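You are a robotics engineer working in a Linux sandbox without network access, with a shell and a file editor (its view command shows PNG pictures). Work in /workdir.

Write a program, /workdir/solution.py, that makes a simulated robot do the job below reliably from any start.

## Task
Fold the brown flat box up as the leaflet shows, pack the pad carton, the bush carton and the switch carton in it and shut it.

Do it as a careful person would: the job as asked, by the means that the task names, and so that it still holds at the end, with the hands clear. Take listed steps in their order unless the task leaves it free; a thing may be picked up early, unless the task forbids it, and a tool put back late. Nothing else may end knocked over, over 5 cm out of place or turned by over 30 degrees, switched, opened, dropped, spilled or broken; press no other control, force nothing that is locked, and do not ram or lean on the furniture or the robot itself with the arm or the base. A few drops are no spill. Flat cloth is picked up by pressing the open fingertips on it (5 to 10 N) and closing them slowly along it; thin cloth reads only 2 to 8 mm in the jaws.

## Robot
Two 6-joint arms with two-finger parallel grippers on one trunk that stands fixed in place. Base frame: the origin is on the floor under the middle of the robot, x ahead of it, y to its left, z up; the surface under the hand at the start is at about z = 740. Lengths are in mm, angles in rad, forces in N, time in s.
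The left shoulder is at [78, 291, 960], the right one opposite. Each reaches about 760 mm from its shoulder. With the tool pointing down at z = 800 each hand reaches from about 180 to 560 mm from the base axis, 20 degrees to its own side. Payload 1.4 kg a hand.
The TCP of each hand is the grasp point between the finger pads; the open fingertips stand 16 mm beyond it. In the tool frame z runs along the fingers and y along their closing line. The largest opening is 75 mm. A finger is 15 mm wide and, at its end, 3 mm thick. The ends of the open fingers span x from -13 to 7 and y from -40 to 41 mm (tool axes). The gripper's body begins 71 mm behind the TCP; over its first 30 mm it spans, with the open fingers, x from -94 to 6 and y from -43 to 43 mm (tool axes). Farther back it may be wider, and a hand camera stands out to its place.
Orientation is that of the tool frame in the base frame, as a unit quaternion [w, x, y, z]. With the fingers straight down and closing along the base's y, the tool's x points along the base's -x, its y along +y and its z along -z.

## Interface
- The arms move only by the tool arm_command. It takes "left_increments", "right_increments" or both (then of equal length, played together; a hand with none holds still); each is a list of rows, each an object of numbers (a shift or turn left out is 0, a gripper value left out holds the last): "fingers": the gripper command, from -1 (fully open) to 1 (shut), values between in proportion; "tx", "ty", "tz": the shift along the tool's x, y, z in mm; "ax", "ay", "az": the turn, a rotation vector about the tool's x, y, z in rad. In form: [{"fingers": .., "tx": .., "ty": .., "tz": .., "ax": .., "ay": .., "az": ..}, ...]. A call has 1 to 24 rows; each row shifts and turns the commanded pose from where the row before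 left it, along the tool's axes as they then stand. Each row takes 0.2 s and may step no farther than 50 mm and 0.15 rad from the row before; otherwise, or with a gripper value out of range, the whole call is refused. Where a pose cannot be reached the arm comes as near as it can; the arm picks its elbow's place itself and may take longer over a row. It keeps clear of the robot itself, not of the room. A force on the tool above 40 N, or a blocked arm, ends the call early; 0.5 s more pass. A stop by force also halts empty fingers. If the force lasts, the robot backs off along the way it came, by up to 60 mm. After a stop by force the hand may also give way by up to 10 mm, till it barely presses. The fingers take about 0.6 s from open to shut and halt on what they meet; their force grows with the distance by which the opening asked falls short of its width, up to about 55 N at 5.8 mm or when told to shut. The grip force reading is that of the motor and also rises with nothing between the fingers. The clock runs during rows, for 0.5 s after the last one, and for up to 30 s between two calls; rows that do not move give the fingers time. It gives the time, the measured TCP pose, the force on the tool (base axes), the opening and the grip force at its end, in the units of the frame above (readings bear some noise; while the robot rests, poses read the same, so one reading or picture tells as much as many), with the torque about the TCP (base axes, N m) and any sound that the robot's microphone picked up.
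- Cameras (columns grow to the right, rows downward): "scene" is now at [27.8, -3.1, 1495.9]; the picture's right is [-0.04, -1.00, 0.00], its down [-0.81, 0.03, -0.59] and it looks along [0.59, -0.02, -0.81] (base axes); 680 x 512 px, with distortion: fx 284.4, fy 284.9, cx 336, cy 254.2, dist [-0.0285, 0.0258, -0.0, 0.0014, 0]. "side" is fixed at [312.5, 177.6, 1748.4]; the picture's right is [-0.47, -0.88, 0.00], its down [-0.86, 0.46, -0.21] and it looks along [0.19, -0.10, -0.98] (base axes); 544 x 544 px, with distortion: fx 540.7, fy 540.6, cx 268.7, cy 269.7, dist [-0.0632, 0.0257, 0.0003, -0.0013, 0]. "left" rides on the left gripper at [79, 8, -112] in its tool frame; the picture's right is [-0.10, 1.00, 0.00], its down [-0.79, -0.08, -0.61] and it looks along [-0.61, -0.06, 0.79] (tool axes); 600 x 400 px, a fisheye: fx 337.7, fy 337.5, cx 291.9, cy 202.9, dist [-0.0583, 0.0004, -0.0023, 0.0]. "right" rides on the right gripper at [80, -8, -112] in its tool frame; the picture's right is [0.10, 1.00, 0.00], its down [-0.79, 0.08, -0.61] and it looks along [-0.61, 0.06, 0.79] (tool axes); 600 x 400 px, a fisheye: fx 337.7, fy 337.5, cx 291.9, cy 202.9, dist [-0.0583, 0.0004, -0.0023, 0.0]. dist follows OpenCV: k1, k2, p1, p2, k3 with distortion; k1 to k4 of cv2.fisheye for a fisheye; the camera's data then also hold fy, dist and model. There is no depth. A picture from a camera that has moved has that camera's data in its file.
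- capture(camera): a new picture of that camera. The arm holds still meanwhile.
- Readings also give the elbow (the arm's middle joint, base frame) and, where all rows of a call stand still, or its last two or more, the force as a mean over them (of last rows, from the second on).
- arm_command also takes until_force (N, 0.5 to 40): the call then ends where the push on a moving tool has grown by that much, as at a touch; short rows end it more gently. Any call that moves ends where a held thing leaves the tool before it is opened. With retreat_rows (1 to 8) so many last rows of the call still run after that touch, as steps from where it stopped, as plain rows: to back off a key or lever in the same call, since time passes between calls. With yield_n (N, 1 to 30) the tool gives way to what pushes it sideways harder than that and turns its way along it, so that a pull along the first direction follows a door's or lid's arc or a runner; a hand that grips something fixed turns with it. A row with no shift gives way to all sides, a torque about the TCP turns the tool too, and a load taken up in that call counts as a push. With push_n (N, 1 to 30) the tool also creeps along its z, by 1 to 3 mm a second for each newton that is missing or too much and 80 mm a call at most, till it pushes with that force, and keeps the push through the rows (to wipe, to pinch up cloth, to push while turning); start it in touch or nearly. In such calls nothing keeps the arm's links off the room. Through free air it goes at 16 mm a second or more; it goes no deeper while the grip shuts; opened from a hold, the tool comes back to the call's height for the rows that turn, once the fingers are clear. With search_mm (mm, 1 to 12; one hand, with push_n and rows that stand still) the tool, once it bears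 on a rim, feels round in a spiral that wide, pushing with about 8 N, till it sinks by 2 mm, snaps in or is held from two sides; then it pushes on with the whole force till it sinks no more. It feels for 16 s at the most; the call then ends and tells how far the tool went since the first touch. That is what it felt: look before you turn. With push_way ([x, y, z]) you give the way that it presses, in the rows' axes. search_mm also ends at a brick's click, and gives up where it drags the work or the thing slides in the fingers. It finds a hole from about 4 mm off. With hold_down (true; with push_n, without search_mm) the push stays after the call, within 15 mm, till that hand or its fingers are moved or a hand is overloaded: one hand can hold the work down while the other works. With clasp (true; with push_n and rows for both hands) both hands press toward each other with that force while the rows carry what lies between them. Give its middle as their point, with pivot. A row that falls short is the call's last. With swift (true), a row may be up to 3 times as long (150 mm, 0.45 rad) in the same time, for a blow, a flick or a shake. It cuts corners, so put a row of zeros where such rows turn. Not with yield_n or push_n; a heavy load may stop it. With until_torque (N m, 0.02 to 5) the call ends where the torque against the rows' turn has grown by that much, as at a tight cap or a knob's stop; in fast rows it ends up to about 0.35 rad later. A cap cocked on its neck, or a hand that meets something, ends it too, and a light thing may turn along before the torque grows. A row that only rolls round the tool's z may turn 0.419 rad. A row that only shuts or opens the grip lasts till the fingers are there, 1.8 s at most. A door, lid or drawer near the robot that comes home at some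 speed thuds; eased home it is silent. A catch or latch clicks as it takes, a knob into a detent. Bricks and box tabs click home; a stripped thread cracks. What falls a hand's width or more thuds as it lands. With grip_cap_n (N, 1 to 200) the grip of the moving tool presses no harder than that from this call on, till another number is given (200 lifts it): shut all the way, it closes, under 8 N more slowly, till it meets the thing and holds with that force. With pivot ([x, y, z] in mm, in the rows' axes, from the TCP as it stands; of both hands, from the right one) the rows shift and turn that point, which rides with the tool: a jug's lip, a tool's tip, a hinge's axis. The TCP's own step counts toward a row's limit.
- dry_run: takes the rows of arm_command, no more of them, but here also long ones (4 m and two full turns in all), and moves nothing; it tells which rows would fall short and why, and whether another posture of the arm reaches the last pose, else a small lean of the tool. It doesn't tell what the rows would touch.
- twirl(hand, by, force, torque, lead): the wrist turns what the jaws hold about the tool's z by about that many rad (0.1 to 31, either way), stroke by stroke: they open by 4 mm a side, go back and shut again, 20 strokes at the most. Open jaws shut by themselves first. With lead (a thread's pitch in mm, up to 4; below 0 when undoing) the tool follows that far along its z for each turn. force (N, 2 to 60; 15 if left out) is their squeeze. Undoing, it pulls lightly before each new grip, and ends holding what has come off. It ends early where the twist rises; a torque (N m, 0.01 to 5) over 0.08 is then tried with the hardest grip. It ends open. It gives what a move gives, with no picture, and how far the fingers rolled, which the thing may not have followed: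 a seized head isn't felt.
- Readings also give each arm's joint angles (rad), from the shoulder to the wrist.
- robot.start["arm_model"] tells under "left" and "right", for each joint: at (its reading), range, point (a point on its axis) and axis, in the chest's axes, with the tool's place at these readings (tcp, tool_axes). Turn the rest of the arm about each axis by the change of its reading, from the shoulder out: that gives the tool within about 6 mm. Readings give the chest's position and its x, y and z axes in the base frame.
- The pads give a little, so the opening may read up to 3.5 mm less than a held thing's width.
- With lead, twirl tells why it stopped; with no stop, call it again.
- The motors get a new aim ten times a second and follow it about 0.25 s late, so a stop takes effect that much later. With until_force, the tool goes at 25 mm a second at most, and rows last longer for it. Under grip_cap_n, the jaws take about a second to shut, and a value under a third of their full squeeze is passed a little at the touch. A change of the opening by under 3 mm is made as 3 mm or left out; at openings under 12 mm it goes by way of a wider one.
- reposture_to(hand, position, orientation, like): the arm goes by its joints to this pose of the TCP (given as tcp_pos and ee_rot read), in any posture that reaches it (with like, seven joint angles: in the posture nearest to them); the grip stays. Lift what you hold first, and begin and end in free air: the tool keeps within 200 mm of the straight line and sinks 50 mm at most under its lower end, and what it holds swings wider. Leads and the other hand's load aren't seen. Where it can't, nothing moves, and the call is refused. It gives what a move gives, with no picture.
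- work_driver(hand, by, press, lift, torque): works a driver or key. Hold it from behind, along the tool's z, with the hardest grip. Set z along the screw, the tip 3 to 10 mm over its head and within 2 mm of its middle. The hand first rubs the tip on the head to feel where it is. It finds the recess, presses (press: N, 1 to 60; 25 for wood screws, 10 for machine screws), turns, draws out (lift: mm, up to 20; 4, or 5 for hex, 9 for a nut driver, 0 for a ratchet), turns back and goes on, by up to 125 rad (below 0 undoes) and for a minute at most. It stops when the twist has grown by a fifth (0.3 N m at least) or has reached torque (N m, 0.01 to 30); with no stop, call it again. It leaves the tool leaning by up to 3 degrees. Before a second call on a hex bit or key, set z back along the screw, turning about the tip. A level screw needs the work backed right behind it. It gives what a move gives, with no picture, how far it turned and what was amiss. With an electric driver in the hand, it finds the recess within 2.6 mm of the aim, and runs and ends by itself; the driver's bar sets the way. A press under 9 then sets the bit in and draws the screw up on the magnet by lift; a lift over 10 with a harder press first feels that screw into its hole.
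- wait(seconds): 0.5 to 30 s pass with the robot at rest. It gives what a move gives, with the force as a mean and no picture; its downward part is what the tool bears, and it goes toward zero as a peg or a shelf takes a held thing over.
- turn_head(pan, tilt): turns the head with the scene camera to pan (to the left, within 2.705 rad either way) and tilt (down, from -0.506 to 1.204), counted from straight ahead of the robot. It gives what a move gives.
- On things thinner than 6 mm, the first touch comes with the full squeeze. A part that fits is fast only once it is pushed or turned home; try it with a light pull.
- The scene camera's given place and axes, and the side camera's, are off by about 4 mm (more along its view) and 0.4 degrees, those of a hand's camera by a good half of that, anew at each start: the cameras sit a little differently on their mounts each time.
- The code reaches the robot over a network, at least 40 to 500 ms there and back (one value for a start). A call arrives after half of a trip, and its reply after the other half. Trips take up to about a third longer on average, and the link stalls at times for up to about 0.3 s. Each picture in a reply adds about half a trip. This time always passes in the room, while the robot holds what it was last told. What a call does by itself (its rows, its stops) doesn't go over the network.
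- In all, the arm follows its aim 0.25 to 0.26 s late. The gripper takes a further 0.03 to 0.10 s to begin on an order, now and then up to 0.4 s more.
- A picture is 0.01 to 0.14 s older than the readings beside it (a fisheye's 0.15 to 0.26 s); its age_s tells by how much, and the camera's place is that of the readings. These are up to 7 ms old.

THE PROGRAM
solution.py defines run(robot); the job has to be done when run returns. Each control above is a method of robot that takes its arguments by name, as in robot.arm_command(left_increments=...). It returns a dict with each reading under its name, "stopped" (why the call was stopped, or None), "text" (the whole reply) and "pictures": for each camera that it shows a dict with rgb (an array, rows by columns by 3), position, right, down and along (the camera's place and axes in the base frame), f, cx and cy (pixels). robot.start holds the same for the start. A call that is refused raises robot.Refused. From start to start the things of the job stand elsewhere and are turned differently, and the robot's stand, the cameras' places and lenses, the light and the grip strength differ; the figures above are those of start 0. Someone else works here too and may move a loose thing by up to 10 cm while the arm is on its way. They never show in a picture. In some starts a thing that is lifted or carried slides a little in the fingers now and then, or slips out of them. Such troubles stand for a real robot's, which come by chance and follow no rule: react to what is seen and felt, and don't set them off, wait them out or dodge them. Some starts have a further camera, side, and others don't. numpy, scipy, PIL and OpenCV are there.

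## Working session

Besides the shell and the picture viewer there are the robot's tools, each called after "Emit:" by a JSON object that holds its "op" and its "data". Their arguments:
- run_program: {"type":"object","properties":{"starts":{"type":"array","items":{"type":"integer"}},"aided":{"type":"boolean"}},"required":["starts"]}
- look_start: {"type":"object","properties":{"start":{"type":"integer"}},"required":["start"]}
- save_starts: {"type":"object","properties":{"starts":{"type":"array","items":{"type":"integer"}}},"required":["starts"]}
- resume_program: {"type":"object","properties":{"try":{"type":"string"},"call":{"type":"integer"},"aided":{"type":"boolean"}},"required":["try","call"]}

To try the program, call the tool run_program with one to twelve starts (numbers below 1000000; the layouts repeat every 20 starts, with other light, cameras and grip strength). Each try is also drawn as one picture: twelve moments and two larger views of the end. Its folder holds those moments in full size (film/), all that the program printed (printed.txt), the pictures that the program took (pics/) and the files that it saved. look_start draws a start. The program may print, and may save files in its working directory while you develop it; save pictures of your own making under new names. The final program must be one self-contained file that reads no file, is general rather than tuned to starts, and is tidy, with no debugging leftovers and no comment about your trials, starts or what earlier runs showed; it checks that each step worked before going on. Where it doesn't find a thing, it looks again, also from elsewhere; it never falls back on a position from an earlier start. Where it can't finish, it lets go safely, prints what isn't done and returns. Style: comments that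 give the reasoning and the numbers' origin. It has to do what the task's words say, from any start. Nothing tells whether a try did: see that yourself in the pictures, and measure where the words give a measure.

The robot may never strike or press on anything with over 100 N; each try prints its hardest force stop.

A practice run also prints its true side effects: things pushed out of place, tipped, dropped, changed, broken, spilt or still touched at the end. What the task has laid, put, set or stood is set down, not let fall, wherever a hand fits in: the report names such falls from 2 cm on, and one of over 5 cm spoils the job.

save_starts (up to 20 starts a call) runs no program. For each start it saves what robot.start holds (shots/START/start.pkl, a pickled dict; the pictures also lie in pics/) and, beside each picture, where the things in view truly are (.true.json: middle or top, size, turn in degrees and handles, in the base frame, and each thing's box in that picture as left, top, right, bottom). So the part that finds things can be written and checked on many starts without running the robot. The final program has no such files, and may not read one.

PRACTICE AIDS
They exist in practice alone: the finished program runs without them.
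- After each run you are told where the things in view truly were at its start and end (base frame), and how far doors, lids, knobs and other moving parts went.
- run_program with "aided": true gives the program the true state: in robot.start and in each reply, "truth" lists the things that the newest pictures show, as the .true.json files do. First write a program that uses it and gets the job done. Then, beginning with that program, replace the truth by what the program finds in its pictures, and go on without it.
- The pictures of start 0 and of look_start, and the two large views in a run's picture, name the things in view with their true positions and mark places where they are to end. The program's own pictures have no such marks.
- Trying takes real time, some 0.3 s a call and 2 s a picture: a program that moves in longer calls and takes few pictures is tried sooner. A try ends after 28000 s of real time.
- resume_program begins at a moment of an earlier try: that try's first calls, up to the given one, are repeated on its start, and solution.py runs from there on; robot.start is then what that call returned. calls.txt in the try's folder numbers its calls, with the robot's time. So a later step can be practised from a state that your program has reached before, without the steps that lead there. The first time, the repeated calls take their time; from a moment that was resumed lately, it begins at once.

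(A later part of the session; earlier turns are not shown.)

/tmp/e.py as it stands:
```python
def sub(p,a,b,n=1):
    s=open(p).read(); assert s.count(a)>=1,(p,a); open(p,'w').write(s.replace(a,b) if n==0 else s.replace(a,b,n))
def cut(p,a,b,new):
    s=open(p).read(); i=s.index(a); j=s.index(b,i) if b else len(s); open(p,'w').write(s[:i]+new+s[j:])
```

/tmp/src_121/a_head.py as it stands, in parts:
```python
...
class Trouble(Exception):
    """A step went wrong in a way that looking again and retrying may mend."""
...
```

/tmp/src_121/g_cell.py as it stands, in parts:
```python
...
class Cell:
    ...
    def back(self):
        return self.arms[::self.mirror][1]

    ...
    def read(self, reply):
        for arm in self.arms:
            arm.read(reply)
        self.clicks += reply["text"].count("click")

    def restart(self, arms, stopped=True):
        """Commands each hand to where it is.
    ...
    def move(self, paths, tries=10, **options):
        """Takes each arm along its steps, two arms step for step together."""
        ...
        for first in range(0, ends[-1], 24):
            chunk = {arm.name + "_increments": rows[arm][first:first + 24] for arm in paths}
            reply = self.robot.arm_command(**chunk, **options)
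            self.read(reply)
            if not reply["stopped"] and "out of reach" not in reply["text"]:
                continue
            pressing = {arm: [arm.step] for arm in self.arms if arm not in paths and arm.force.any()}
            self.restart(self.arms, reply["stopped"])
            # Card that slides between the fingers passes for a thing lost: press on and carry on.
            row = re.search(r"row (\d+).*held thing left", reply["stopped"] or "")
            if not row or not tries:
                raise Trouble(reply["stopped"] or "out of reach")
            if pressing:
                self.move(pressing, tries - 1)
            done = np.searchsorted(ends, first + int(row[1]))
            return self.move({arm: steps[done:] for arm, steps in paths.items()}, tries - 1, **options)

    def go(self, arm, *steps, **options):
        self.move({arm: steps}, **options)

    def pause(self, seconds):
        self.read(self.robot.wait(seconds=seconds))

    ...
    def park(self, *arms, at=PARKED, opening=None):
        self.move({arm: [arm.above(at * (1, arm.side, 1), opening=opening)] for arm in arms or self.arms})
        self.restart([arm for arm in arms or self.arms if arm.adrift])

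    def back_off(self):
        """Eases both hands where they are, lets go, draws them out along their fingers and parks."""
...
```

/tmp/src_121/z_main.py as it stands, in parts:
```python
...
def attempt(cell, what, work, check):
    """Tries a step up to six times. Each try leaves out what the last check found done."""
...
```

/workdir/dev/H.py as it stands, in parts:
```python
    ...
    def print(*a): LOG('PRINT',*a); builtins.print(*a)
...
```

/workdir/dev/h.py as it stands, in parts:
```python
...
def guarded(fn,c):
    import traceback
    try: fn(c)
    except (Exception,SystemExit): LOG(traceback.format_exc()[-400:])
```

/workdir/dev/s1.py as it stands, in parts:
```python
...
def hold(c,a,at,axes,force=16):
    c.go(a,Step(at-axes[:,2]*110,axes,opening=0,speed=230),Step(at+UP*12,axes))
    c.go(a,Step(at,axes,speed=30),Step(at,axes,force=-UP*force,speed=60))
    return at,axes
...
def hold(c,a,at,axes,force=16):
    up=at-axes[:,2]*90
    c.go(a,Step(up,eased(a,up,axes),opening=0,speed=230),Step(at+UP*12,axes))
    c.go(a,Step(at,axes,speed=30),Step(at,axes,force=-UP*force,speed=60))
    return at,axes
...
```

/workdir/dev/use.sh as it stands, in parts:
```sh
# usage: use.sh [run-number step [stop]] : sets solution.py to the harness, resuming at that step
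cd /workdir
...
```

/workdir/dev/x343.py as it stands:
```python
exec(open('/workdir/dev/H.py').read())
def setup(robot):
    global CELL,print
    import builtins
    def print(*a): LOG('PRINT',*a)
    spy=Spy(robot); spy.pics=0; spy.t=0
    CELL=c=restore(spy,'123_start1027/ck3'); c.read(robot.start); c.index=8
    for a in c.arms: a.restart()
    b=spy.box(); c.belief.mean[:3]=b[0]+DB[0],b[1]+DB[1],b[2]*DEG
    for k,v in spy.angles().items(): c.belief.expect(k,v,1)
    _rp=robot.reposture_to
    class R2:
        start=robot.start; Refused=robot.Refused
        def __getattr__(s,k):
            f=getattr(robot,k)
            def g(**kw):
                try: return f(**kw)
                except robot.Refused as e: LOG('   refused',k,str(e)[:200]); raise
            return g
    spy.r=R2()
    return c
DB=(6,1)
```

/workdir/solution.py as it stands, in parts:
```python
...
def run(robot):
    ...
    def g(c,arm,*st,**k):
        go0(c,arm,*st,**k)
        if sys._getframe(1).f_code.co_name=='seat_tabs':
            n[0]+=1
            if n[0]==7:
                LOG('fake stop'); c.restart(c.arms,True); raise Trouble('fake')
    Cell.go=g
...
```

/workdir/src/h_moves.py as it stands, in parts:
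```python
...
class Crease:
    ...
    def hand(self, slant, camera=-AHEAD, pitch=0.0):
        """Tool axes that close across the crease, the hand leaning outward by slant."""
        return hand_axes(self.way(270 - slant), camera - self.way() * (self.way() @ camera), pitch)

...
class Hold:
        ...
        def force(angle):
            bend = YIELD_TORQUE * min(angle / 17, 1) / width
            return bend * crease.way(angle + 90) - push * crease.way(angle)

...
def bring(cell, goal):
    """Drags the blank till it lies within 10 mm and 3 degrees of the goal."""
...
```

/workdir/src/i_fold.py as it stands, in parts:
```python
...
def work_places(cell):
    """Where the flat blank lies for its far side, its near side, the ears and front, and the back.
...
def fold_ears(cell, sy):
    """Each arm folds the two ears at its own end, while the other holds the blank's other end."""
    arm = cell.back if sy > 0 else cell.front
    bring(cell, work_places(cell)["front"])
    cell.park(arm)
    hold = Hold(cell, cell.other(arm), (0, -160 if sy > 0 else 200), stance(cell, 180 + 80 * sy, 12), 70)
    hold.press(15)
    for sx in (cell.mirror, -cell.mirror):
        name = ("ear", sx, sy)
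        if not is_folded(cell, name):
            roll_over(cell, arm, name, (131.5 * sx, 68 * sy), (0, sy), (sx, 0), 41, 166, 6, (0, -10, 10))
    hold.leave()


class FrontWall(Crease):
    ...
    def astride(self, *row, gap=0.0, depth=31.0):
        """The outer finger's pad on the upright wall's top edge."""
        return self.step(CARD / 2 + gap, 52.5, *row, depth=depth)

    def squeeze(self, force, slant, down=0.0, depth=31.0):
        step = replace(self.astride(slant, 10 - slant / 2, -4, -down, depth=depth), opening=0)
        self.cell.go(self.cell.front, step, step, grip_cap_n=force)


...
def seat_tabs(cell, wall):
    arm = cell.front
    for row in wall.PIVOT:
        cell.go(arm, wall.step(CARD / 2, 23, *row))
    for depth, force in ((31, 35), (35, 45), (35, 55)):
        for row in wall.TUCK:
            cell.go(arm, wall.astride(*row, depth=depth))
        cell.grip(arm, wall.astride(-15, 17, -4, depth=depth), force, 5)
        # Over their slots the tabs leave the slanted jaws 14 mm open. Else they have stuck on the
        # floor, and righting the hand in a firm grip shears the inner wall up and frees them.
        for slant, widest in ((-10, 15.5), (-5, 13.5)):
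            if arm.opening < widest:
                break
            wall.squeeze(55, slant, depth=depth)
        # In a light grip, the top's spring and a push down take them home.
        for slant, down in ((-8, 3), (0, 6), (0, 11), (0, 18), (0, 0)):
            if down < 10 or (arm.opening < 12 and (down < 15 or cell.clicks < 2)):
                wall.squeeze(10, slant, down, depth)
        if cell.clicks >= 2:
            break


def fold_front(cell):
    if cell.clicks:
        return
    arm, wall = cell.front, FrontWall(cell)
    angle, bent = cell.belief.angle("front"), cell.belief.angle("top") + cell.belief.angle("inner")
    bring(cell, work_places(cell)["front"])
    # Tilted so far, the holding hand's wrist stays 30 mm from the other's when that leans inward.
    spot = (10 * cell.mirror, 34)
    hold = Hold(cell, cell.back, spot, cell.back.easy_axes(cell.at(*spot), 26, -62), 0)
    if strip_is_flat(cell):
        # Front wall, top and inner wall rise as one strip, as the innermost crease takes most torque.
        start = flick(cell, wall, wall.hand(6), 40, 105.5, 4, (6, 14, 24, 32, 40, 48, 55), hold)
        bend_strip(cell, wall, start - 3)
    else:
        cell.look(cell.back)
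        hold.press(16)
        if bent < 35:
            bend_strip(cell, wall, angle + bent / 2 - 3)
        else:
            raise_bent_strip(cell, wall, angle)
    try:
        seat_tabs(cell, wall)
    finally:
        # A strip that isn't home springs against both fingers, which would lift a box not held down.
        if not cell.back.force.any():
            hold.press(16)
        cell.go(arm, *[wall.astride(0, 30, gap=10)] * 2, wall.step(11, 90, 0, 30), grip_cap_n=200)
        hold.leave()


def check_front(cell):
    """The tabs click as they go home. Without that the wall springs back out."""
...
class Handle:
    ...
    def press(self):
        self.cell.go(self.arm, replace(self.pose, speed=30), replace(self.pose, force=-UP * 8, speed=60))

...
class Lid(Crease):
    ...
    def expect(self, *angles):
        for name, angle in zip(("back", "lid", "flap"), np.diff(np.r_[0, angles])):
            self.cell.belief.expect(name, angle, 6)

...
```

```bash
cd /workdir && sed -n '128,149p;160,186p;200,221p' runs/128*/log.txt | grep -v "^sights\|   fit" | cut -c1-170; for d in runs/106_start*; do echo -n "$(basename $d): "; sed -n '/^== 8/,/^== 9/p' $d/log.txt | grep -c "seat_tabs:19[0-9] f" | tr '\n' ' ';  sed -n '/^== 8/,/^== 9/p' $d/log.txt | grep "seat_tabs:181 f" | tail -1 | cut -c15-50 | tr '\n' ' '; sed -n '/^== 8/,/^== 9/p' $d/log.txt | grep -o "top=[0-9]*\|click" | tr '\n' ' ' | sed 's/top=//g'; echo; done
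```

```text
seat_tabs:198 f e[-2,-2,-15] o9 L31 F[-1,-1,13] #202 top=76 inner=104
seat_tabs:198 f e[-2,-4,-15] o9 L32 F[1,-5,-6] #203 
seat_tabs:187 f e[0,-2,-6] o31 L31 F[2,-9,0] #204 top=74
seat_tabs:187 f e[0,-3,-4] o30 L26 F[2,-6,-2] #205 
seat_tabs:187 f e[-1,-1,-3] o28 L23 F[-2,-1,0] #206 
seat_tabs:187 f e[0,-2,-4] o21 L24 F[-1,-1,-1] #207 
seat_tabs:188 f e[-1,2,13] o10 L22 F[3,-8,8] #208 box [366, 0, 750] 179.0 t7 top=60 inner=120
seat_tabs:198 f e[-1,-2,-3] o12 L23 F[-2,-2,3] #209 box [367, 0, 741] 179.0 t0 top=68 inner=112
seat_tabs:198 f e[-1,-3,-6] o9 L18 F[-2,-2,1] #210 top=70 inner=110
seat_tabs:198 f e[-1,-3,-6] o9 L24 F[0,-4,10] #211 
seat_tabs:198 f e[-1,-2,-12] o9 L34 F[1,-3,14] #212 top=74 inner=106
seat_tabs:198 f e[-1,-3,-13] o9 L30 F[1,-4,-6] #213 
fold_front:229 f e[-2,-2,-4] o30 L8 F[-3,1,-1] #214 
leave:100 b e[-2,0,-4] o0 L5 F[-2,-2,-1] #215 box [366, 0, 741] 179.0 t0 
   scan {'front': (78, 89.7), 'top': (90, 73.5), 'inner': (90, 105.4)}
press:97 b e[-7,-2,3] o0 L91 F[3,4,27] #233 box [367, 2, 741] 179.0 t0 
raise_bent_strip:176 f e[2,-7,-10] o50 L14 F[0,-6,0] #235 box [367, 3, 741] 180.0 t0 
seat_tabs:184 f e[3,-7,-14] o45 L5 F[-1,-2,0] #236 box [368, 3, 741] 180.0 t0 
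seat_tabs:184 f e[4,-7,-15] o42 L10 F[0,-3,-1] #237 
seat_tabs:184 f e[5,-7,-15] o40 L17 F[0,-5,0] #238 
seat_tabs:184 f e[5,-7,-15] o34 L32 F[2,-6,-1] #239 
seat_tabs:184 f e[6,-7,-14] o30 L45 F[4,-10,-2] #240 
seat_tabs:187 f e[5,-6,-11] o30 L38 F[2,-7,-3] #241 box [368, 3, 742] 180.0 t1 
seat_tabs:187 f e[4,-4,-4] o33 L29 F[2,-8,-1] #242 box [368, 2, 741] 180.0 t0 top=72
seat_tabs:187 f e[3,-4,-3] o26 L28 F[-2,-2,0] #243 box [369, 2, 741] 180.0 t0 
seat_tabs:187 f e[3,-4,-3] o22 L28 F[-1,-3,0] #244 
seat_tabs:188 f e[2,-4,-1] o16 L27 F[-1,-4,2] #245 box [369, 2, 742] 179.0 t1 top=69 inner=111
seat_tabs:194 f e[2,-2,7] o10 L26 F[1,-8,4] #246 box [370, 2, 746] 179.0 t4 top=59 inner=120
seat_tabs:198 f e[2,-5,-3] o12 L26 F[0,-6,2] #247 box [370, 2, 741] 179.0 t0 top=65 inner=114
seat_tabs:198 f e[2,-5,-5] o9 L21 F[-2,-3,4] #248 top=69 inner=111
seat_tabs:198 f e[2,-5,-6] o9 L25 F[1,-3,9] #249 
seat_tabs:198 f e[1,-5,-18] o9 L28 F[0,-2,13] #250 top=75 inner=105
seat_tabs:198 f e[1,-5,-16] o9 L34 F[1,-4,-5] #251 box [370, 2, 743] 179.0 t1 
   ! 252 stopped in row 2 (right hand): the force on the tool passed its limit at 40 N (the readings are from after the stop); the commanded pose is now the measured one
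seat_tabs:187 f e[0,-14,-12] o30 L0 F[0,0,0] #254 box [370, 2, 741] 179.0 t0 lid=-1
press:97 b e[-8,-3,3] o0 L92 F[4,4,25] #255 
fold_front:229 f e[0,-3,-2] o30 L8 F[3,-1,-2] #256 box [371, 2, 741] 179.0 t0 
leave:100 b e[-2,-1,-5] o0 L6 F[-1,-1,-1] #257 
PRINT roll the front wall over: stopped in row 2 (right hand): the force on the tool passed its limit at 40 N (the readings are from after the stop); the commanded pose i
back_off:129 f e[2,-3,-3] o50 L8 F[3,-1,-2] #258 
back_off:129 b e[-1,0,-3] o20 L5 F[0,1,-1] #259 
back_off:129 b e[-5,2,-4] o74 L5 F[0,0,-1] #272 
back_off:131 f e[-1,0,-2] o75 L3 F[2,0,1] b e[1,0,-3] o74 L1 F[3,0,-2] #273 
__init__:91 b e[-2,1,-3] o0 L5 F[2,1,1] #274 
press:97 b e[-7,-1,4] o0 L92 F[3,4,26] #278 
raise_bent_strip:176 f e[4,-5,-12] o50 L14 F[-1,-3,-2] #280 box [371, 3, 741] 180.0 t0 
seat_tabs:184 f e[5,-5,-15] o45 L4 F[1,0,0] #281 box [372, 3, 741] 180.0 t0 
seat_tabs:184 f e[5,-5,-15] o42 L9 F[1,-1,-2] #282 
seat_tabs:184 f e[6,-5,-14] o40 L16 F[3,-4,-2] #283 
seat_tabs:184 f e[7,-5,-13] o34 L29 F[4,-5,-1] #284 
seat_tabs:184 f e[7,-4,-12] o30 L42 F[3,-10,-3] #285 top=73
seat_tabs:187 f e[7,-3,-10] o30 L35 F[4,-7,-1] #286 
seat_tabs:187 f e[5,-2,-4] o33 L26 F[3,-7,-1] #287 inner=107
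seat_tabs:187 f e[4,-2,-3] o26 L26 F[-1,-2,0] #288 box [373, 3, 741] 180.0 t0 
seat_tabs:187 f e[4,-2,-3] o22 L26 F[-2,-2,-1] #289 
seat_tabs:188 f e[4,-2,-3] o16 L25 F[0,-5,2] #290 box [373, 3, 741] 179.0 t0 top=70 inner=111
seat_tabs:194 f e[3,0,6] o10 L24 F[-1,-6,4] #291 box [374, 2, 746] 179.0 t4 top=59 inner=120
seat_tabs:198 f e[3,-2,-3] o12 L24 F[-2,-4,3] #292 box [374, 2, 741] 179.0 t0 top=65 inner=115
seat_tabs:198 f e[2,-3,-4] o9 L19 F[-3,-2,4] #293 top=68 inner=112
seat_tabs:198 f e[3,-2,-6] o9 L24 F[0,-3,9] #294 top=70 inner=110
106_start21: 5 f e[3,-1,3] o29 L40 F[4,-10,5] #388  2 6 10 1 7 12 27 49 82 90 96 98 84 75 64 70 click click 82 
106_start22: 4 f e[2,0,2] o28 L37 F[0,-8,5] #346  2 6 10 1 7 13 28 51 94 95 98 88 80 70 79 click click 82 
106_start25: 5 f e[2,-1,6] o28 L39 F[-3,-6,5] #341  2 6 10 1 7 11 19 42 82 80 95 98 92 90 81 67 72 click click 82 
106_start27: 4 f e[1,-3,2] o28 L39 F[-1,-9,7] #323  2 6 11 1 6 14 30 55 94 96 98 92 79 69 click click 81 83 
106_start28: 5 f e[4,-3,5] o29 L40 F[1,-9,6] #325  3 6 10 1 7 13 27 46 82 86 94 98 96 82 72 59 66 click click 81 
106_start31: 5 f e[-4,1,3] o28 L36 F[-3,-10,5] #333 2 6 10 1 7 13 24 46 91 97 99 84 73 60 64 78 click click 81 
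106_start33: 4 f e[3,-3,4] o28 L42 F[3,-10,6] #307  2 6 11 1 7 13 28 51 81 90 96 98 93 80 69 click click 80 83 
106_start35: 5 f e[4,1,1] o30 L39 F[3,-9,4] #341  2 6 10 1 7 12 24 44 82 89 91 98 82 71 60 65 80 click click 
106_start36: 5 f e[5,0,4] o28 L39 F[4,-10,4] #342  2 6 10 1 7 14 29 52 81 89 98 96 83 71 61 72 click click 83 
106_start37: 4 f e[3,-4,2] o28 L40 F[3,-10,4] #310  6 10 1 7 14 28 49 81 92 98 91 78 68 click click 80 82 
106_start38: 4 f e[2,-2,0] o29 L43 F[4,-9,4] #328  2 5 11 1 7 13 29 50 93 95 98 88 76 70 click click 81 83 
106_start39: 5 f e[4,0,3] o28 L37 F[3,-10,5] #344  2 6 9 1 7 13 27 49 82 80 90 92 98 92 78 69 59 64 click click 80 
```

```bash
cd /workdir && python3 - <<'E'
exec(open('/tmp/e.py').read())
p='src/i_fold.py'
sub(p,"""        if not cell.back.force.any():
            hold.press(16)
""","")
sub(p,"""                wall.squeeze(10, slant, down, depth)
""","""                wall.squeeze(10, slant, down, depth)
        # A top that has sprung back once has too little spring left. Then they are sheared down.
        if cell.clicks < 2 and arm.opening < 12:
            cell.go(arm, *[wall.astride(12, 24, gap=11, depth=depth)] * 2)
            for slant, down in ((12, 4), (0, 10), (0, 0)):
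                wall.squeeze(55, slant, down, depth)
""")
sub(p,"""    bring(cell, work_places(cell)["front"])
    # Tilted""","""    bring(cell, work_places(cell)["front"])
    cell.park(arm)
    # Tilted""")
p='src/g_cell.py'
cut(p,"            # Card that slides between","            done = np.search",'''            if pressing and tries:
                self.move(pressing, tries - 1)
            # Card that slides between the fingers passes for a thing lost, and card that jolts under a
            # hand that only holds it down passes for a blow. Neither is a reason to give up.
            harmless = "|".join(["held thing left"] + [arm.name + " hand.*force" for arm in pressing])
            row = re.search(rf"row (\\d+).*({harmless})", reply["stopped"] or "")
            if not row or not tries:
                raise Trouble(reply["stopped"] or "out of reach")
''')
sub('solution.py',"c.restart(c.arms,True); raise","raise")
E
sed -n '/def move/,/def go/p' src/g_cell.py | tail -22; grep -rh "held thing" runs/121_start1027/*.txt runs/106_start21/*.txt | head -2 | cut -c1-200
```

```text
                vars(arm).update(state)
            raise
        for first in range(0, ends[-1], 24):
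            chunk = {arm.name + "_increments": rows[arm][first:first + 24] for arm in paths}
            reply = self.robot.arm_command(**chunk, **options)
            self.read(reply)
            if not reply["stopped"] and "out of reach" not in reply["text"]:
                continue
            pressing = {arm: [arm.step] for arm in self.arms if arm not in paths and arm.force.any()}
            self.restart(self.arms, reply["stopped"])
            if pressing and tries:
                self.move(pressing, tries - 1)
            # Card that slides between the fingers passes for a thing lost, and card that jolts under a
            # hand that only holds it down passes for a blow. Neither is a reason to give up.
            harmless = "|".join(["held thing left"] + [arm.name + " hand.*force" for arm in pressing])
            row = re.search(rf"row (\d+).*({harmless})", reply["stopped"] or "")
            if not row or not tries:
                raise Trouble(reply["stopped"] or "out of reach")
            done = np.searchsorted(ends, first + int(row[1]))
            return self.move({arm: steps[done:] for arm, steps in paths.items()}, tries - 1, **options)

    def go(self, arm, *steps, **options):
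```

Emit:
{"op": "resume_program", "data": {"try": "121_start1027", "call": 343, "aided": true}}

```text
start 1027: the program ran to its end; ended at 730 s after 5 calls; force stops 0; side effects: kit box front is still touched; kit box inner is still touched; picture: runs/129_start1027/film.png
truly, at the start (base frame, mm): brown flat box middle [361.0, 99.0, 741.0], turned 149.0 degrees; pad carton middle [445.0, 377.0, 748.0], turned -62.0 degrees; brown flat box inside top [360.0, 98.0, 743.0], turned 149.0 degrees; bush carton middle [536.0, -180.0, 750.0], turned 156.0 degrees; switch carton middle [427.0, -210.0, 751.0], turned -123.0 degrees; brown flat box lid middle [262.0, -62.0, 741.0], turned to -0.0 degrees (shut 90.0, open 0.0); brown flat box right front ear middle [303.0, 249.0, 741.0], turned to -0.0 degrees (shut 90.0, open 0.0); brown flat box front wall middle [411.0, 182.0, 741.0], turned to -0.0 degrees (shut 90.0, open 0.0); brown flat box lid flap middle [217.0, -137.0, 741.0], turned to 0.0 degrees (shut 90.0, open 0.0); brown flat box wall top middle [426.0, 207.0, 741.0], turned to -0.0 degrees (shut 90.0, open 0.0); brown flat box back wall middle [310.0, 16.0, 741.0], turned to -0.0 degrees (shut 90.0, open 0.0); brown flat box right side middle [252.0, 165.0, 741.0], turned to 0.0 degrees (shut 90.0, open 0.0); brown flat box right lid wing middle [161.0, -5.0, 741.0], turned to 0.0 degrees (shut 90.0, open 0.0); brown flat box inner wall middle [441.0, 231.0, 741.0], turned to -0.0 degrees (shut 90.0, open 0.0); brown flat box left lid wing middle [360.0, -126.0, 741.0], turned to 0.0 degrees (shut 90.0, open 0.0); brown flat box right back ear middle [202.0, 83.0, 741.0], turned to 0.0 degrees (shut 90.0, open 0.0)
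truly, at the end (base frame, mm): brown flat box middle [362.0, 4.0, 742.0], turned 179.0 degrees; pad carton middle [445.0, 377.0, 748.0], turned -62.0 degrees; brown flat box inside top [362.0, 2.0, 743.0], turned 179.0 degrees; bush carton middle [491.0, -376.0, 750.0], turned 159.0 degrees; switch carton middle [392.0, -391.0, 751.0], turned -123.0 degrees; brown flat box wall top middle [362.0, 73.0, 793.0], turned to 76.4 degrees (shut 90.0, open 0.0); brown flat box inner wall middle [362.0, 64.0, 770.0], turned to 92.9 degrees (shut 90.0, open 0.0); brown flat box front wall middle [363.0, 76.0, 767.0], turned to 88.9 degrees (shut 90.0, open 0.0); brown flat box back wall middle [361.0, -94.0, 741.0], turned to 0.0 degrees (shut 90.0, open 0.0); brown flat box right front ear middle [290.0, 73.0, 768.0], turned to 89.5 degrees (shut 90.0, open 0.0); brown flat box left back ear middle [434.0, -67.0, 766.0], turned to 86.6 degrees (shut 90.0, open 0.0); brown flat box right back ear middle [288.0, -65.0, 768.0], turned to 87.0 degrees (shut 90.0, open 0.0); brown flat box left side middle [463.0, 3.0, 767.0], turned to 91.4 degrees (shut 90.0, open 0.0); brown flat box right side middle [260.0, 5.0, 767.0], turned to 88.9 degrees (shut 90.0, open 0.0); brown flat box lid middle [360.0, -186.0, 741.0], turned to 0.0 degrees (shut 90.0, open 0.0); brown flat box left lid wing middle [476.0, -190.0, 742.0], turned to 0.1 degrees (shut 90.0, open 0.0)
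truly, parts that move: brown flat box lid turns from 90 (shut) to 0 (open) degrees: -0 at the start, -0 to -0 on the way, 0 at the end; brown flat box right front ear turns from 90 (shut) to 0 (open) degrees: -0 at the start, -0 to 91.7 on the way, 89.5 at the end; brown flat box front wall turns from 90 (shut) to 0 (open) degrees: -0 at the start, -0 to 90.5 on the way, 88.9 at the end; brown flat box lid flap turns from 90 (shut) to 0 (open) degrees: 0 at the start, 0 to 0 on the way, 0 at the end; brown flat box wall top turns from 90 (shut) to 0 (open) degrees: -0 at the start, -0 to 76.4 on the way, 76.4 at the end; brown flat box back wall turns from 90 (shut) to 0 (open) degrees: -0 at the start, -0 to 0.3 on the way, 0 at the end; brown flat box right side turns from 90 (shut) to 0 (open) degrees: 0 at the start, 0 to 90 on the way, 88.9 at the end; brown flat box right lid wing turns from 90 (shut) to 0 (open) degrees: 0 at the start, 0 to 0 on the way, 0 at the end
```

```bash
cd /workdir && sed -n '33,200p' runs/129*/log.txt | grep -v "^sights\|   fit\|^back_off" | cut -c1-150 | head -70
```

```text
(no output)
```

```bash
cd /workdir && cat runs/129*/log.txt | cut -c1-250 | tail -20
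```

```text
   refused reposture_to it found no way there; nothing moved
   refused reposture_to it found no way there; nothing moved
   ! 60 stopped in row 1 (left hand): the arm was blocked (hand on something outside); the commanded pose is now the measured one
back_off:131 f e[0,-17,-167] o21 L0 F[1,0,0] #62 box [362, 4, 742] 179.0 t0 front=89 top=76 inner=93 s+=89 s-=91 e++=87 e+-=90 e-+=87 pad[445, 377, 748, -62, 0] bush[491, -376, 750, 159, 0] switch[392, -391, 751, -123, 0]
/workdir/src/g_cell.py", line 102, in go
    self.move({arm: steps}, **options)
    ~~~~~~~~~^^^^^^^^^^^^^^^^^^^^^^^^^
  File "<string>", line 24, in _mv
  File "/workdir/src/g_cell.py", line 97, in move
    raise Trouble(reply["stopped"] or "out of reach")
<run_path>.Trouble: stopped in row 1 (left hand): the arm was blocked (hand on something outside); the commanded pose is now the measured one
```

```bash
cd /workdir && cp solution.py /tmp/stub_fake.py && cat > solution.py <<'E'
def run(robot):
    f=open('log.txt','w')
    def show(r): f.write(str(r.get('stopped'))+' '+' '.join('%s %s'%(k,r[k]) for k in('t','left_tcp_pos','left_ft_force','left_wrist_torque','left_opening','left_gripper_force','right_tcp_pos','right_ft_force'))+'\n')
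    f.write(robot.start['text'][:420]+'\n'); show(robot.start)
    show(robot.wait(seconds=0.5))
    show(robot.arm_command(left_increments=[{}]))
    show(robot.arm_command(left_increments=[{'tz':-1}]))
    show(robot.arm_command(right_increments=[{'tz':1}]))
    show(robot.arm_command(right_increments=[{'tz':10}]*3))
E
```

```text
(no output)
```

Emit:
{"op": "resume_program", "data": {"try": "121_start1027", "call": 343, "aided": true}}

```text
start 1027: the program ran to its end; ended at 732 s after 5 calls; force stops 0; side effects: kit box is still touched; kit box front is still touched; kit box inner is still touched; picture: runs/130_start1027/film.png
truly, at the start (base frame, mm): brown flat box middle [361.0, 99.0, 741.0], turned 149.0 degrees; pad carton middle [445.0, 377.0, 748.0], turned -62.0 degrees; brown flat box inside top [360.0, 98.0, 743.0], turned 149.0 degrees; bush carton middle [536.0, -180.0, 750.0], turned 156.0 degrees; switch carton middle [427.0, -210.0, 751.0], turned -123.0 degrees; brown flat box lid middle [262.0, -62.0, 741.0], turned to -0.0 degrees (shut 90.0, open 0.0); brown flat box right front ear middle [303.0, 249.0, 741.0], turned to -0.0 degrees (shut 90.0, open 0.0); brown flat box front wall middle [411.0, 182.0, 741.0], turned to -0.0 degrees (shut 90.0, open 0.0); brown flat box lid flap middle [217.0, -137.0, 741.0], turned to 0.0 degrees (shut 90.0, open 0.0); brown flat box wall top middle [426.0, 207.0, 741.0], turned to -0.0 degrees (shut 90.0, open 0.0); brown flat box back wall middle [310.0, 16.0, 741.0], turned to -0.0 degrees (shut 90.0, open 0.0); brown flat box right side middle [252.0, 165.0, 741.0], turned to 0.0 degrees (shut 90.0, open 0.0); brown flat box right lid wing middle [161.0,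 -5.0, 741.0], turned to 0.0 degrees (shut 90.0, open 0.0); brown flat box inner wall middle [441.0, 231.0, 741.0], turned to -0.0 degrees (shut 90.0, open 0.0); brown flat box left lid wing middle [360.0, -126.0, 741.0], turned to 0.0 degrees (shut 90.0, open 0.0); brown flat box right back ear middle [202.0, 83.0, 741.0], turned to 0.0 degrees (shut 90.0, open 0.0)
truly, at the end (base frame, mm): brown flat box middle [367.0, 9.0, 741.0], turned 180.0 degrees; pad carton middle [445.0, 377.0, 748.0], turned -62.0 degrees; brown flat box inside top [367.0, 7.0, 743.0], turned 180.0 degrees; bush carton middle [491.0, -376.0, 750.0], turned 159.0 degrees; switch carton middle [392.0, -391.0, 751.0], turned -123.0 degrees; brown flat box wall top middle [367.0, 77.0, 794.0], turned to 72.7 degrees (shut 90.0, open 0.0); brown flat box inner wall middle [367.0, 69.0, 770.0], turned to 97.0 degrees (shut 90.0, open 0.0); brown flat box front wall middle [367.0, 80.0, 767.0], turned to 90.5 degrees (shut 90.0, open 0.0); brown flat box back wall middle [366.0, -88.0, 741.0], turned to 0.1 degrees (shut 90.0, open 0.0); brown flat box right front ear middle [294.0, 77.0, 768.0], turned to 90.1 degrees (shut 90.0, open 0.0); brown flat box left back ear middle [439.0, -61.0, 766.0], turned to 86.6 degrees (shut 90.0, open 0.0); brown flat box right back ear middle [293.0, -61.0, 768.0], turned to 87.0 degrees (shut 90.0, open 0.0); brown flat box left side middle [468.0, 9.0, 767.0], turned to 91.4 degrees (shut 90.0, open 0.0); brown flat box right side middle [265.0, 9.0, 767.0], turned to 88.6 degrees (shut 90.0, open 0.0); brown flat box lid middle [366.0, -180.0, 742.0], turned to -0.1 degrees (shut 90.0, open 0.0); brown flat box left lid wing middle [482.0, -184.0,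 742.0], turned to 0.1 degrees (shut 90.0, open 0.0)
truly, parts that move: brown flat box lid turns from 90 (shut) to 0 (open) degrees: -0 at the start, -0.1 to -0 on the way, -0.1 at the end; brown flat box right front ear turns from 90 (shut) to 0 (open) degrees: -0 at the start, -0 to 90.1 on the way, 90.1 at the end; brown flat box front wall turns from 90 (shut) to 0 (open) degrees: -0 at the start, -0 to 90.5 on the way, 90.5 at the end; brown flat box lid flap turns from 90 (shut) to 0 (open) degrees: 0 at the start, 0 to 0 on the way, 0 at the end; brown flat box wall top turns from 90 (shut) to 0 (open) degrees: -0 at the start, -0 to 75.6 on the way, 72.7 at the end; brown flat box back wall turns from 90 (shut) to 0 (open) degrees: -0 at the start, -0 to 0.3 on the way, 0.1 at the end; brown flat box right side turns from 90 (shut) to 0 (open) degrees: 0 at the start, 0 to 90 on the way, 88.6 at the end; brown flat box right lid wing turns from 90 (shut) to 0 (open) degrees: 0 at the start, 0 to 0 on the way, 0 at the end
```

```bash
cd /workdir && cat runs/130*/log.txt | cut -c1-520; sed -n '338,352p' runs/121_start1027/calls.txt
```

```text
t: 725.7
left_tcp_pos: [355.5, 58.9, 780.9]
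left_ee_rot: [-0.012, -0.016, 0.996, 0.091]
left_ft_force: [0.0, 1.0, 1.1]
left_wrist_torque: [-0.04, 0.0, -0.01]
left_opening: 21.8
left_gripper_force: 2.2
left_joint angles: [0.665, 0.867, 0.0, 1.412, 0.995, 1.696, 0.705]
left_elbow: [234.0, 163.1, 1131.1]
right_tcp_pos: [371.1, -44.9, 748.9]
right_ee_rot: [0.088, 0.17, 0.974, 0.123]
right_ft_force: [1.8, 1.5, 0.1]
right_
stopped in row 1 (left hand): the held thing left the tool; the commanded pose is now the measured one t 725.7 left_tcp_pos [355.5, 58.9, 780.9] left_ft_force [0.0, 1.0, 1.1] left_wrist_torque [-0.04, 0.0, -0.01] left_opening 21.8 left_gripper_force 2.2 right_tcp_pos [371.1, -44.9, 748.9] right_ft_force [1.8, 1.5, 0.1]
None t 727.0 left_tcp_pos [357.4, 59.1, 782.8] left_ft_force [3.0, -1.7, -1.1] left_wrist_torque [-0.03, 0.07, -0.06] left_opening 21.5 left_gripper_force 4.0 right_tcp_pos [371.4, -46.3, 748.9] right_ft_force [0.5, -1.4, 0.4]
None t 728.0 left_tcp_pos [356.9, 59.0, 782.8] left_ft_force [0.6, 1.4, 1.0] left_wrist_torque [-0.13, -0.02, -0.06] left_opening 20.0 left_gripper_force 7.3 right_tcp_pos [371.3, -46.4, 748.9] right_ft_force [1.0, -0.5, -0.1]
None t 729.0 left_tcp_pos [356.7, 58.9, 782.7] left_ft_force [0.7, 1.6, 0.6] left_wrist_torque [-0.15, 0.0, -0.04] left_opening 20.0 left_gripper_force 7.4 right_tcp_pos [371.3, -46.4, 748.8] right_ft_force [1.3, 0.3, 0.0]
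None t 730.0 left_tcp_pos [356.7, 58.8, 782.8] left_ft_force [0.7, 1.0, 0.4] left_wrist_torque [-0.16, 0.03, -0.01] left_opening 20.0 left_gripper_force 6.9 right_tcp_pos [371.3, -46.4, 748.9] right_ft_force [-0.7, -0.1, 0.6]
None t 731.5 left_tcp_pos [360.7, 63.8, 782.5] left_ft_force [1.2, 2.0, -0.7] left_wrist_torque [-0.26, 0.14, -0.01] left_opening 20.0 left_gripper_force 8.5 right_tcp_pos [377.0, -39.9, 748.3] right_ft_force [-6.8, -8.5, 19.4]
338 718.2 s arm_command
339 719.6 s arm_command
340 721.4 s arm_command
341 722.7 s arm_command
342 724.2 s arm_command
343 725.7 s arm_command
344 727.3 s arm_command
345 728.9 s reposture_to
346 730.0 s reposture_to
347 731.8 s arm_command
348 736.0 s arm_command
349 737.1 s reposture_to
350 738.1 s reposture_to
351 738.4 s capture
352 741.6 s arm_command
```

```bash
cd /workdir && python3 - <<'E'
exec(open('/tmp/e.py').read())
p='src/g_cell.py'
cut(p,"            if pressing and tries:","    def go(",'''            if pressing and tries > 0:
                self.move(pressing, tries - 1)
            # Card that slides between the fingers passes for a thing lost, and card that jolts a hand
            # at rest passes for a blow. Both are let pass a few times.
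            harmless = "|".join(["held thing left"] + [arm.name for arm in self.arms if arm not in paths])
            row = re.search(rf"row (\\d+).*({harmless})", (reply["stopped"] or "").split(";")[0])
            if not row or tries <= 0:
                raise Trouble(reply["stopped"] or "out of reach")
            done, cost = np.searchsorted(ends, first + int(row[1])), 1 if "held" in row[2] else 4
            return self.move({arm: steps[done:] for arm, steps in paths.items()}, tries - cost, **options)

''')
E
python3 - <<'E'
import re
for s in ["stopped in row 1 (left hand): the held thing left the tool; the commanded pose is now the measured one","stopped in row 2 (right hand): the force on the tool passed its limit at 40 N (the readings are from after the stop); the commanded pose is now the measured one","stopped in row 1 (left hand): the arm was blocked (hand on something outside); the"]:
  for idle in([],['left'],['right']):
    h="|".join(["held thing left"]+idle); r=re.search(rf"row (\d+).*({h})",s.split(';')[0]); print(idle,r and r.groups(),end=' | ')
  print()
E
```

```text
[] ('1', 'held thing left') | ['left'] ('1', 'left') | ['right'] ('1', 'held thing left') | 
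[] None | ['left'] None | ['right'] ('2', 'right') | 
[] None | ['left'] ('1', 'left') | ['right'] None | 
```

```bash
cd /workdir && python3 - <<'E'
exec(open('/tmp/e.py').read())
p='src/g_cell.py'
cut(p,"            harmless = ","            if not row",'''            resting = [f"|{arm.name} hand" for arm in self.arms if arm not in paths]
            row = re.search(rf"row (\\d+).*(held thing left{''.join(resting)})", reply["stopped"] or "")
''')
E
cp /tmp/stub_fake.py solution.py; sed -i 's/        c.restart(c.arms,True)$/        c.restart(c.arms,True); c.pause(1)/' solution.py; cat solution.py; cp solution.py /tmp/stub_fake.py
```

```text
exec(open('/workdir/dev/x343.py').read())
def run(robot):
    c=setup(robot); c.belief.expect(('ear',-1,-1),90,2)
    n=[0]; go0=Cell.go
    def g(c,arm,*st,**k):
        go0(c,arm,*st,**k)
        if sys._getframe(1).f_code.co_name=='seat_tabs':
            n[0]+=1
            if n[0]==7:
                LOG('fake stop'); raise Trouble('fake')
    Cell.go=g
    def go(c):
        for k in STRIP: c.belief.expect(k,0,1)
        c.restart(c.arms,True); c.pause(1)
        c.back_off()
        try: check_front(c)
        except Trouble as t: LOG(t); c.back_off()
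        what,work,check=next(itertools.islice(job(c),8,None))
        LOG('RESULT',attempt(c,what,work,check))
    guarded(go,c)
```

Emit:
{"op": "resume_program", "data": {"try": "121_start1027", "call": 343, "aided": true}}

```text
start 1027: the program ran to its end; ended at 943 s after 113 calls; force stops 0; side effects: none; picture: runs/131_start1027/film.png
truly, at the start (base frame, mm): brown flat box middle [361.0, 99.0, 741.0], turned 149.0 degrees; pad carton middle [445.0, 377.0, 748.0], turned -62.0 degrees; brown flat box inside top [360.0, 98.0, 743.0], turned 149.0 degrees; bush carton middle [536.0, -180.0, 750.0], turned 156.0 degrees; switch carton middle [427.0, -210.0, 751.0], turned -123.0 degrees; brown flat box lid middle [262.0, -62.0, 741.0], turned to -0.0 degrees (shut 90.0, open 0.0); brown flat box right front ear middle [303.0, 249.0, 741.0], turned to -0.0 degrees (shut 90.0, open 0.0); brown flat box front wall middle [411.0, 182.0, 741.0], turned to -0.0 degrees (shut 90.0, open 0.0); brown flat box lid flap middle [217.0, -137.0, 741.0], turned to 0.0 degrees (shut 90.0, open 0.0); brown flat box wall top middle [426.0, 207.0, 741.0], turned to -0.0 degrees (shut 90.0, open 0.0); brown flat box back wall middle [310.0, 16.0, 741.0], turned to -0.0 degrees (shut 90.0, open 0.0); brown flat box right side middle [252.0, 165.0, 741.0], turned to 0.0 degrees (shut 90.0, open 0.0); brown flat box right lid wing middle [161.0, -5.0, 741.0], turned to 0.0 degrees (shut 90.0, open 0.0); brown flat box inner wall middle [441.0, 231.0, 741.0], turned to -0.0 degrees (shut 90.0, open 0.0); brown flat box left lid wing middle [360.0, -126.0, 741.0], turned to 0.0 degrees (shut 90.0, open 0.0); brown flat box right back ear middle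 [202.0, 83.0, 741.0], turned to 0.0 degrees (shut 90.0, open 0.0)
truly, at the end (base frame, mm): brown flat box middle [366.0, 12.0, 741.0], turned 180.0 degrees; pad carton middle [445.0, 377.0, 748.0], turned -62.0 degrees; brown flat box inside top [366.0, 10.0, 743.0], turned 180.0 degrees; bush carton middle [491.0, -376.0, 750.0], turned 159.0 degrees; switch carton middle [392.0, -391.0, 751.0], turned -123.0 degrees; brown flat box lid flap middle [364.0, -265.0, 742.0], turned to -0.0 degrees (shut 90.0, open 0.0); brown flat box right lid wing middle [249.0, -180.0, 742.0], turned to 0.1 degrees (shut 90.0, open 0.0); brown flat box lid middle [365.0, -178.0, 742.0], turned to -0.1 degrees (shut 90.0, open 0.0); brown flat box left lid wing middle [481.0, -181.0, 742.0], turned to 0.1 degrees (shut 90.0, open 0.0); brown flat box wall top middle [366.0, 80.0, 793.0], turned to 80.6 degrees (shut 90.0, open 0.0); brown flat box right front ear middle [294.0, 80.0, 768.0], turned to 89.6 degrees (shut 90.0, open 0.0); brown flat box front wall middle [366.0, 83.0, 767.0], turned to 89.5 degrees (shut 90.0, open 0.0); brown flat box inner wall middle [366.0, 76.0, 769.0], turned to 98.5 degrees (shut 90.0, open 0.0); brown flat box back wall middle [365.0, -86.0, 742.0], turned to 0.1 degrees (shut 90.0, open 0.0); brown flat box right back ear middle [292.0, -58.0, 768.0], turned to 86.9 degrees (shut 90.0, open 0.0); brown flat box left front ear middle [438.0, 80.0, 766.0], turned to 89.6 degrees (shut 90.0, open 0.0)
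truly, parts that move: brown flat box lid turns from 90 (shut) to 0 (open) degrees: -0 at the start, -0.3 to -0 on the way, -0.1 at the end; brown flat box right front ear turns from 90 (shut) to 0 (open) degrees: -0 at the start, -0 to 92.1 on the way, 89.6 at the end; brown flat box front wall turns from 90 (shut) to 0 (open) degrees: -0 at the start, -0 to 90.6 on the way, 89.5 at the end; brown flat box lid flap turns from 90 (shut) to 0 (open) degrees: 0 at the start, 0 to 0 on the way, -0 at the end; brown flat box wall top turns from 90 (shut) to 0 (open) degrees: -0 at the start, -0 to 82 on the way, 80.6 at the end; brown flat box back wall turns from 90 (shut) to 0 (open) degrees: -0 at the start, -0 to 4.4 on the way, 0.1 at the end; brown flat box right side turns from 90 (shut) to 0 (open) degrees: 0 at the start, 0 to 91 on the way, 88.9 at the end; brown flat box right lid wing turns from 90 (shut) to 0 (open) degrees: 0 at the start, 0 to 0.2 on the way, 0.1 at the end
```

```bash
cd /workdir && sed -n '30,200p' runs/131*/log.txt | grep -v "^sights\|   fit\|^back_off" | cut -c1-150 | head -60
```

```text
seat_tabs:184 f e[4,-3,-8] o34 L26 F[1,-6,1] #94 front=87 top=72 s+=89
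seat_tabs:184 b e[-10,-2,5] o0 L94 F[2,4,24] #98 box [364, 6, 741] 180.0 t0 top=77 inner=76
seat_tabs:184 f e[5,-4,-8] o30 L41 F[2,-9,-2] #99 front=90
seat_tabs:184 f e[5,-4,-8] o30 L41 F[2,-9,-2] #99 
seat_tabs:187 f e[5,-3,-7] o29 L34 F[3,-8,0] #100 top=80 inner=79
seat_tabs:187 f e[4,-3,-5] o31 L28 F[2,-8,-2] #101 top=82 inner=82 e+-=92 e--=92
fake stop
fold_front:233 b e[-11,-3,4] o0 L95 F[1,3,21] #105 front=88 top=78 e+-=90 e--=90
fold_front:233 f e[1,-3,-4] o30 L10 F[1,0,-2] #106 front=52 top=58 inner=54
fold_front:233 f e[1,-3,-4] o30 L10 F[1,0,-2] #106 
leave:100 b e[-3,0,-1] o0 L5 F[-1,-2,0] #107 
PRINT roll the front wall over: fake
   scan {'front': (48, 52.1), 'top': (60, 58.0), 'inner': (60, 54.2)}
PRINT roll the front wall over: the tabs have not clicked home
fold_front:214 f e[0,-1,-2] o75 L4 F[0,0,0] #124 
__init__:91 b e[-1,1,-1] o0 L7 F[2,3,2] #125 
press:97 b e[-6,-1,4] o0 L92 F[3,5,28] #128 box [366, 8, 741] 180.0 t0 
raise_bent_strip:176 f e[2,-6,-10] o50 L13 F[0,-4,0] #130 front=75
seat_tabs:184 f e[2,-4,-8] o45 L5 F[2,-3,1] #131 front=80 inner=69 s+=91 e+-=92
seat_tabs:184 f e[2,-4,-8] o41 L5 F[-2,-1,-2] #132 front=82 top=56 inner=75 e+-=90
seat_tabs:184 b e[-7,-2,4] o0 L93 F[4,5,24] #136 box [366, 9, 741] 180.0 t0 front=85 top=63
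seat_tabs:184 f e[3,-3,-8] o38 L18 F[3,-5,1] #137 
seat_tabs:184 f e[3,-3,-8] o38 L18 F[3,-5,1] #137 
seat_tabs:184 b e[-8,-3,5] o0 L95 F[2,5,23] #141 front=87 top=72 s+=89
seat_tabs:184 f e[3,-4,-8] o32 L26 F[-1,-6,2] #142 
seat_tabs:184 f e[3,-4,-8] o32 L26 F[-1,-6,2] #142 
seat_tabs:184 b e[-8,-3,4] o0 L94 F[1,3,22] #146 box [365, 12, 741] -180.0 t0 top=76
seat_tabs:184 f e[4,-5,-7] o30 L41 F[2,-9,0] #147 front=90
seat_tabs:184 f e[4,-5,-7] o30 L41 F[2,-9,0] #147 
seat_tabs:187 f e[4,-4,-6] o29 L34 F[3,-10,0] #148 top=80 inner=79
seat_tabs:187 f e[3,-4,-5] o31 L28 F[2,-7,-2] #149 top=82 inner=82 e+-=92 e--=93
seat_tabs:187 b e[-10,-4,5] o0 L96 F[3,3,24] #153 box [366, 11, 741] 180.0 t0 top=74 inner=96
seat_tabs:187 f e[1,-3,-3] o26 L34 F[-2,-5,-2] #154 
seat_tabs:187 f e[1,-3,-3] o26 L34 F[-2,-5,-2] #154 
seat_tabs:187 b e[-11,-5,5] o0 L97 F[3,3,21] #158 box [366, 13, 741] 180.0 t0 top=69 inner=106 e--=90
seat_tabs:187 f e[1,-4,-2] o20 L33 F[1,-9,-4] #159 
seat_tabs:187 f e[1,-4,-2] o20 L33 F[1,-9,-4] #159 
seat_tabs:188 f e[1,-4,-2] o16 L27 F[-1,-5,1] #160 box [366, 12, 742] 180.0 t1 inner=111 e+-=90
seat_tabs:194 f e[0,-2,7] o10 L25 F[0,-8,5] #161 box [367, 12, 747] 180.0 t4 top=62 inner=118 back=4
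seat_tabs:198 f e[0,-4,-3] o12 L26 F[0,-5,0] #162 box [367, 12, 741] 180.0 t0 top=68 inner=112 back=0
seat_tabs:198 f e[0,-5,-5] o10 L20 F[-1,-3,3] #163 top=77 inner=103
seat_tabs:198 f e[1,-4,-6] o10 L24 F[0,-3,9] #164 
   ! 165 heard: click, click
seat_tabs:198 f e[1,-4,-17] o10 L28 F[0,-3,12] #165 top=81 inner=99
seat_tabs:198 f e[1,-5,-16] o9 L34 F[2,-6,-6] #166 box [367, 12, 742] 180.0 t1 
fold_front:233 f e[2,-2,-5] o30 L10 F[1,-1,-1] #167 box [367, 12, 741] 180.0 t0 
leave:100 b e[-6,1,-3] o0 L8 F[-2,-2,-1] #168 box [366, 12, 741] 180.0 t0 
check_front:245 f e[1,2,3] o30 L5 F[1,0,-1] b e[3,0,-4] o0 L2 F[2,-2,-1] #169 
RESULT True
```

```bash
cd /workdir && sed -n '428,440p' runs/128*/calls.txt | tr '\n' ';'; cat > solution.py <<'E'
exec(open('/workdir/dev/x343.py').read())
def run(robot):
    c=setup(robot); c.belief.expect(('ear',-1,-1),90,2)
    def go(c):
        for k in STRIP: c.belief.expect(k,0,1)
        c.restart(c.arms,True); c.pause(1)
        c.back_off()
        try: check_front(c)
        except Trouble as t: LOG(t); c.back_off()
        what,work,check=next(itertools.islice(job(c),8,None))
        LOG('RESULT',attempt(c,what,work,check))
    guarded(go,c)
E
```

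```text
428 896.9 s capture;429 900.4 s arm_command;430 904.3 s arm_command;431 905.6 s wait;432 905.9 s capture;433 910.0 s arm_command;434 918.3 s arm_command;435 920.8 s arm_command;436 922.5 s arm_command;437 925.8 s arm_command;438 927.1 s wait;439 927.4 s capture;440 928.2 s capture;
```

Emit:
{"op": "resume_program", "data": {"try": "128_start1027", "call": 433, "aided": true}}

```text
start 1027: the program ran to its end; ended at 1139 s after 112 calls; force stops 2, the hardest at 40 N; side effects: none; picture: runs/132_start1027/film.png
truly, at the start (base frame, mm): brown flat box middle [361.0, 99.0, 741.0], turned 149.0 degrees; pad carton middle [445.0, 377.0, 748.0], turned -62.0 degrees; brown flat box inside top [360.0, 98.0, 743.0], turned 149.0 degrees; bush carton middle [536.0, -180.0, 750.0], turned 156.0 degrees; switch carton middle [427.0, -210.0, 751.0], turned -123.0 degrees; brown flat box lid middle [262.0, -62.0, 741.0], turned to -0.0 degrees (shut 90.0, open 0.0); brown flat box right front ear middle [303.0, 249.0, 741.0], turned to -0.0 degrees (shut 90.0, open 0.0); brown flat box front wall middle [411.0, 182.0, 741.0], turned to -0.0 degrees (shut 90.0, open 0.0); brown flat box lid flap middle [217.0, -137.0, 741.0], turned to 0.0 degrees (shut 90.0, open 0.0); brown flat box wall top middle [426.0, 207.0, 741.0], turned to -0.0 degrees (shut 90.0, open 0.0); brown flat box back wall middle [310.0, 16.0, 741.0], turned to -0.0 degrees (shut 90.0, open 0.0); brown flat box right side middle [252.0, 165.0, 741.0], turned to 0.0 degrees (shut 90.0, open 0.0); brown flat box right lid wing middle [161.0, -5.0, 741.0], turned to 0.0 degrees (shut 90.0, open 0.0); brown flat box inner wall middle [441.0, 231.0, 741.0], turned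 to -0.0 degrees (shut 90.0, open 0.0); brown flat box left lid wing middle [360.0, -126.0, 741.0], turned to 0.0 degrees (shut 90.0, open 0.0); brown flat box right back ear middle [202.0, 83.0, 741.0], turned to 0.0 degrees (shut 90.0, open 0.0)
truly, at the end (base frame, mm): brown flat box middle [365.0, 5.0, 741.0], turned -179.0 degrees; pad carton middle [446.0, 377.0, 748.0], turned -61.0 degrees; brown flat box inside top [365.0, 4.0, 743.0], turned -179.0 degrees; bush carton middle [491.0, -376.0, 750.0], turned 159.0 degrees; switch carton middle [392.0, -391.0, 751.0], turned -123.0 degrees; brown flat box lid flap middle [370.0, -270.0, 764.0], turned to 0.8 degrees (shut 90.0, open 0.0); brown flat box right lid wing middle [252.0, -189.0, 756.0], turned to 1.2 degrees (shut 90.0, open 0.0); brown flat box lid middle [369.0, -183.0, 755.0], turned to -1.8 degrees (shut 90.0, open 0.0); brown flat box left lid wing middle [485.0, -184.0, 755.0], turned to 0.2 degrees (shut 90.0, open 0.0); brown flat box wall top middle [363.0, 74.0, 793.0], turned to 82.2 degrees (shut 90.0, open 0.0); brown flat box right front ear middle [291.0, 72.0, 768.0], turned to 89.6 degrees (shut 90.0, open 0.0); brown flat box front wall middle [363.0, 77.0, 767.0], turned to 89.5 degrees (shut 90.0, open 0.0); brown flat box back wall middle [367.0, -92.0, 745.0], turned to 7.6 degrees (shut 90.0, open 0.0); brown flat box inner wall middle [364.0, 70.0, 768.0], turned to 96.9 degrees (shut 90.0, open 0.0); brown flat box right back ear middle [293.0, -66.0, 767.0], turned to 86.9 degrees (shut 90.0, open 0.0); brown flat box left front ear middle [435.0, 75.0, 767.0], turned to 89.6 degrees (shut 90.0, open 0.0)
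truly, parts that move: brown flat box lid turns from 90 (shut) to 0 (open) degrees: -0 at the start, -4.5 to 13.5 on the way, -1.8 at the end; brown flat box right front ear turns from 90 (shut) to 0 (open) degrees: -0 at the start, -0 to 93.3 on the way, 89.6 at the end; brown flat box front wall turns from 90 (shut) to 0 (open) degrees: -0 at the start, -0 to 90.6 on the way, 89.5 at the end; brown flat box lid flap turns from 90 (shut) to 0 (open) degrees: 0 at the start, -0.9 to 1.2 on the way, 0.8 at the end; brown flat box wall top turns from 90 (shut) to 0 (open) degrees: -0 at the start, -0 to 83.4 on the way, 82.2 at the end; brown flat box back wall turns from 90 (shut) to 0 (open) degrees: -0 at the start, -0 to 41.3 on the way, 7.6 at the end; brown flat box right side turns from 90 (shut) to 0 (open) degrees: 0 at the start, 0 to 91.8 on the way, 89 at the end; brown flat box right lid wing turns from 90 (shut) to 0 (open) degrees: 0 at the start, 0 to 1.4 on the way, 1.2 at the end
```

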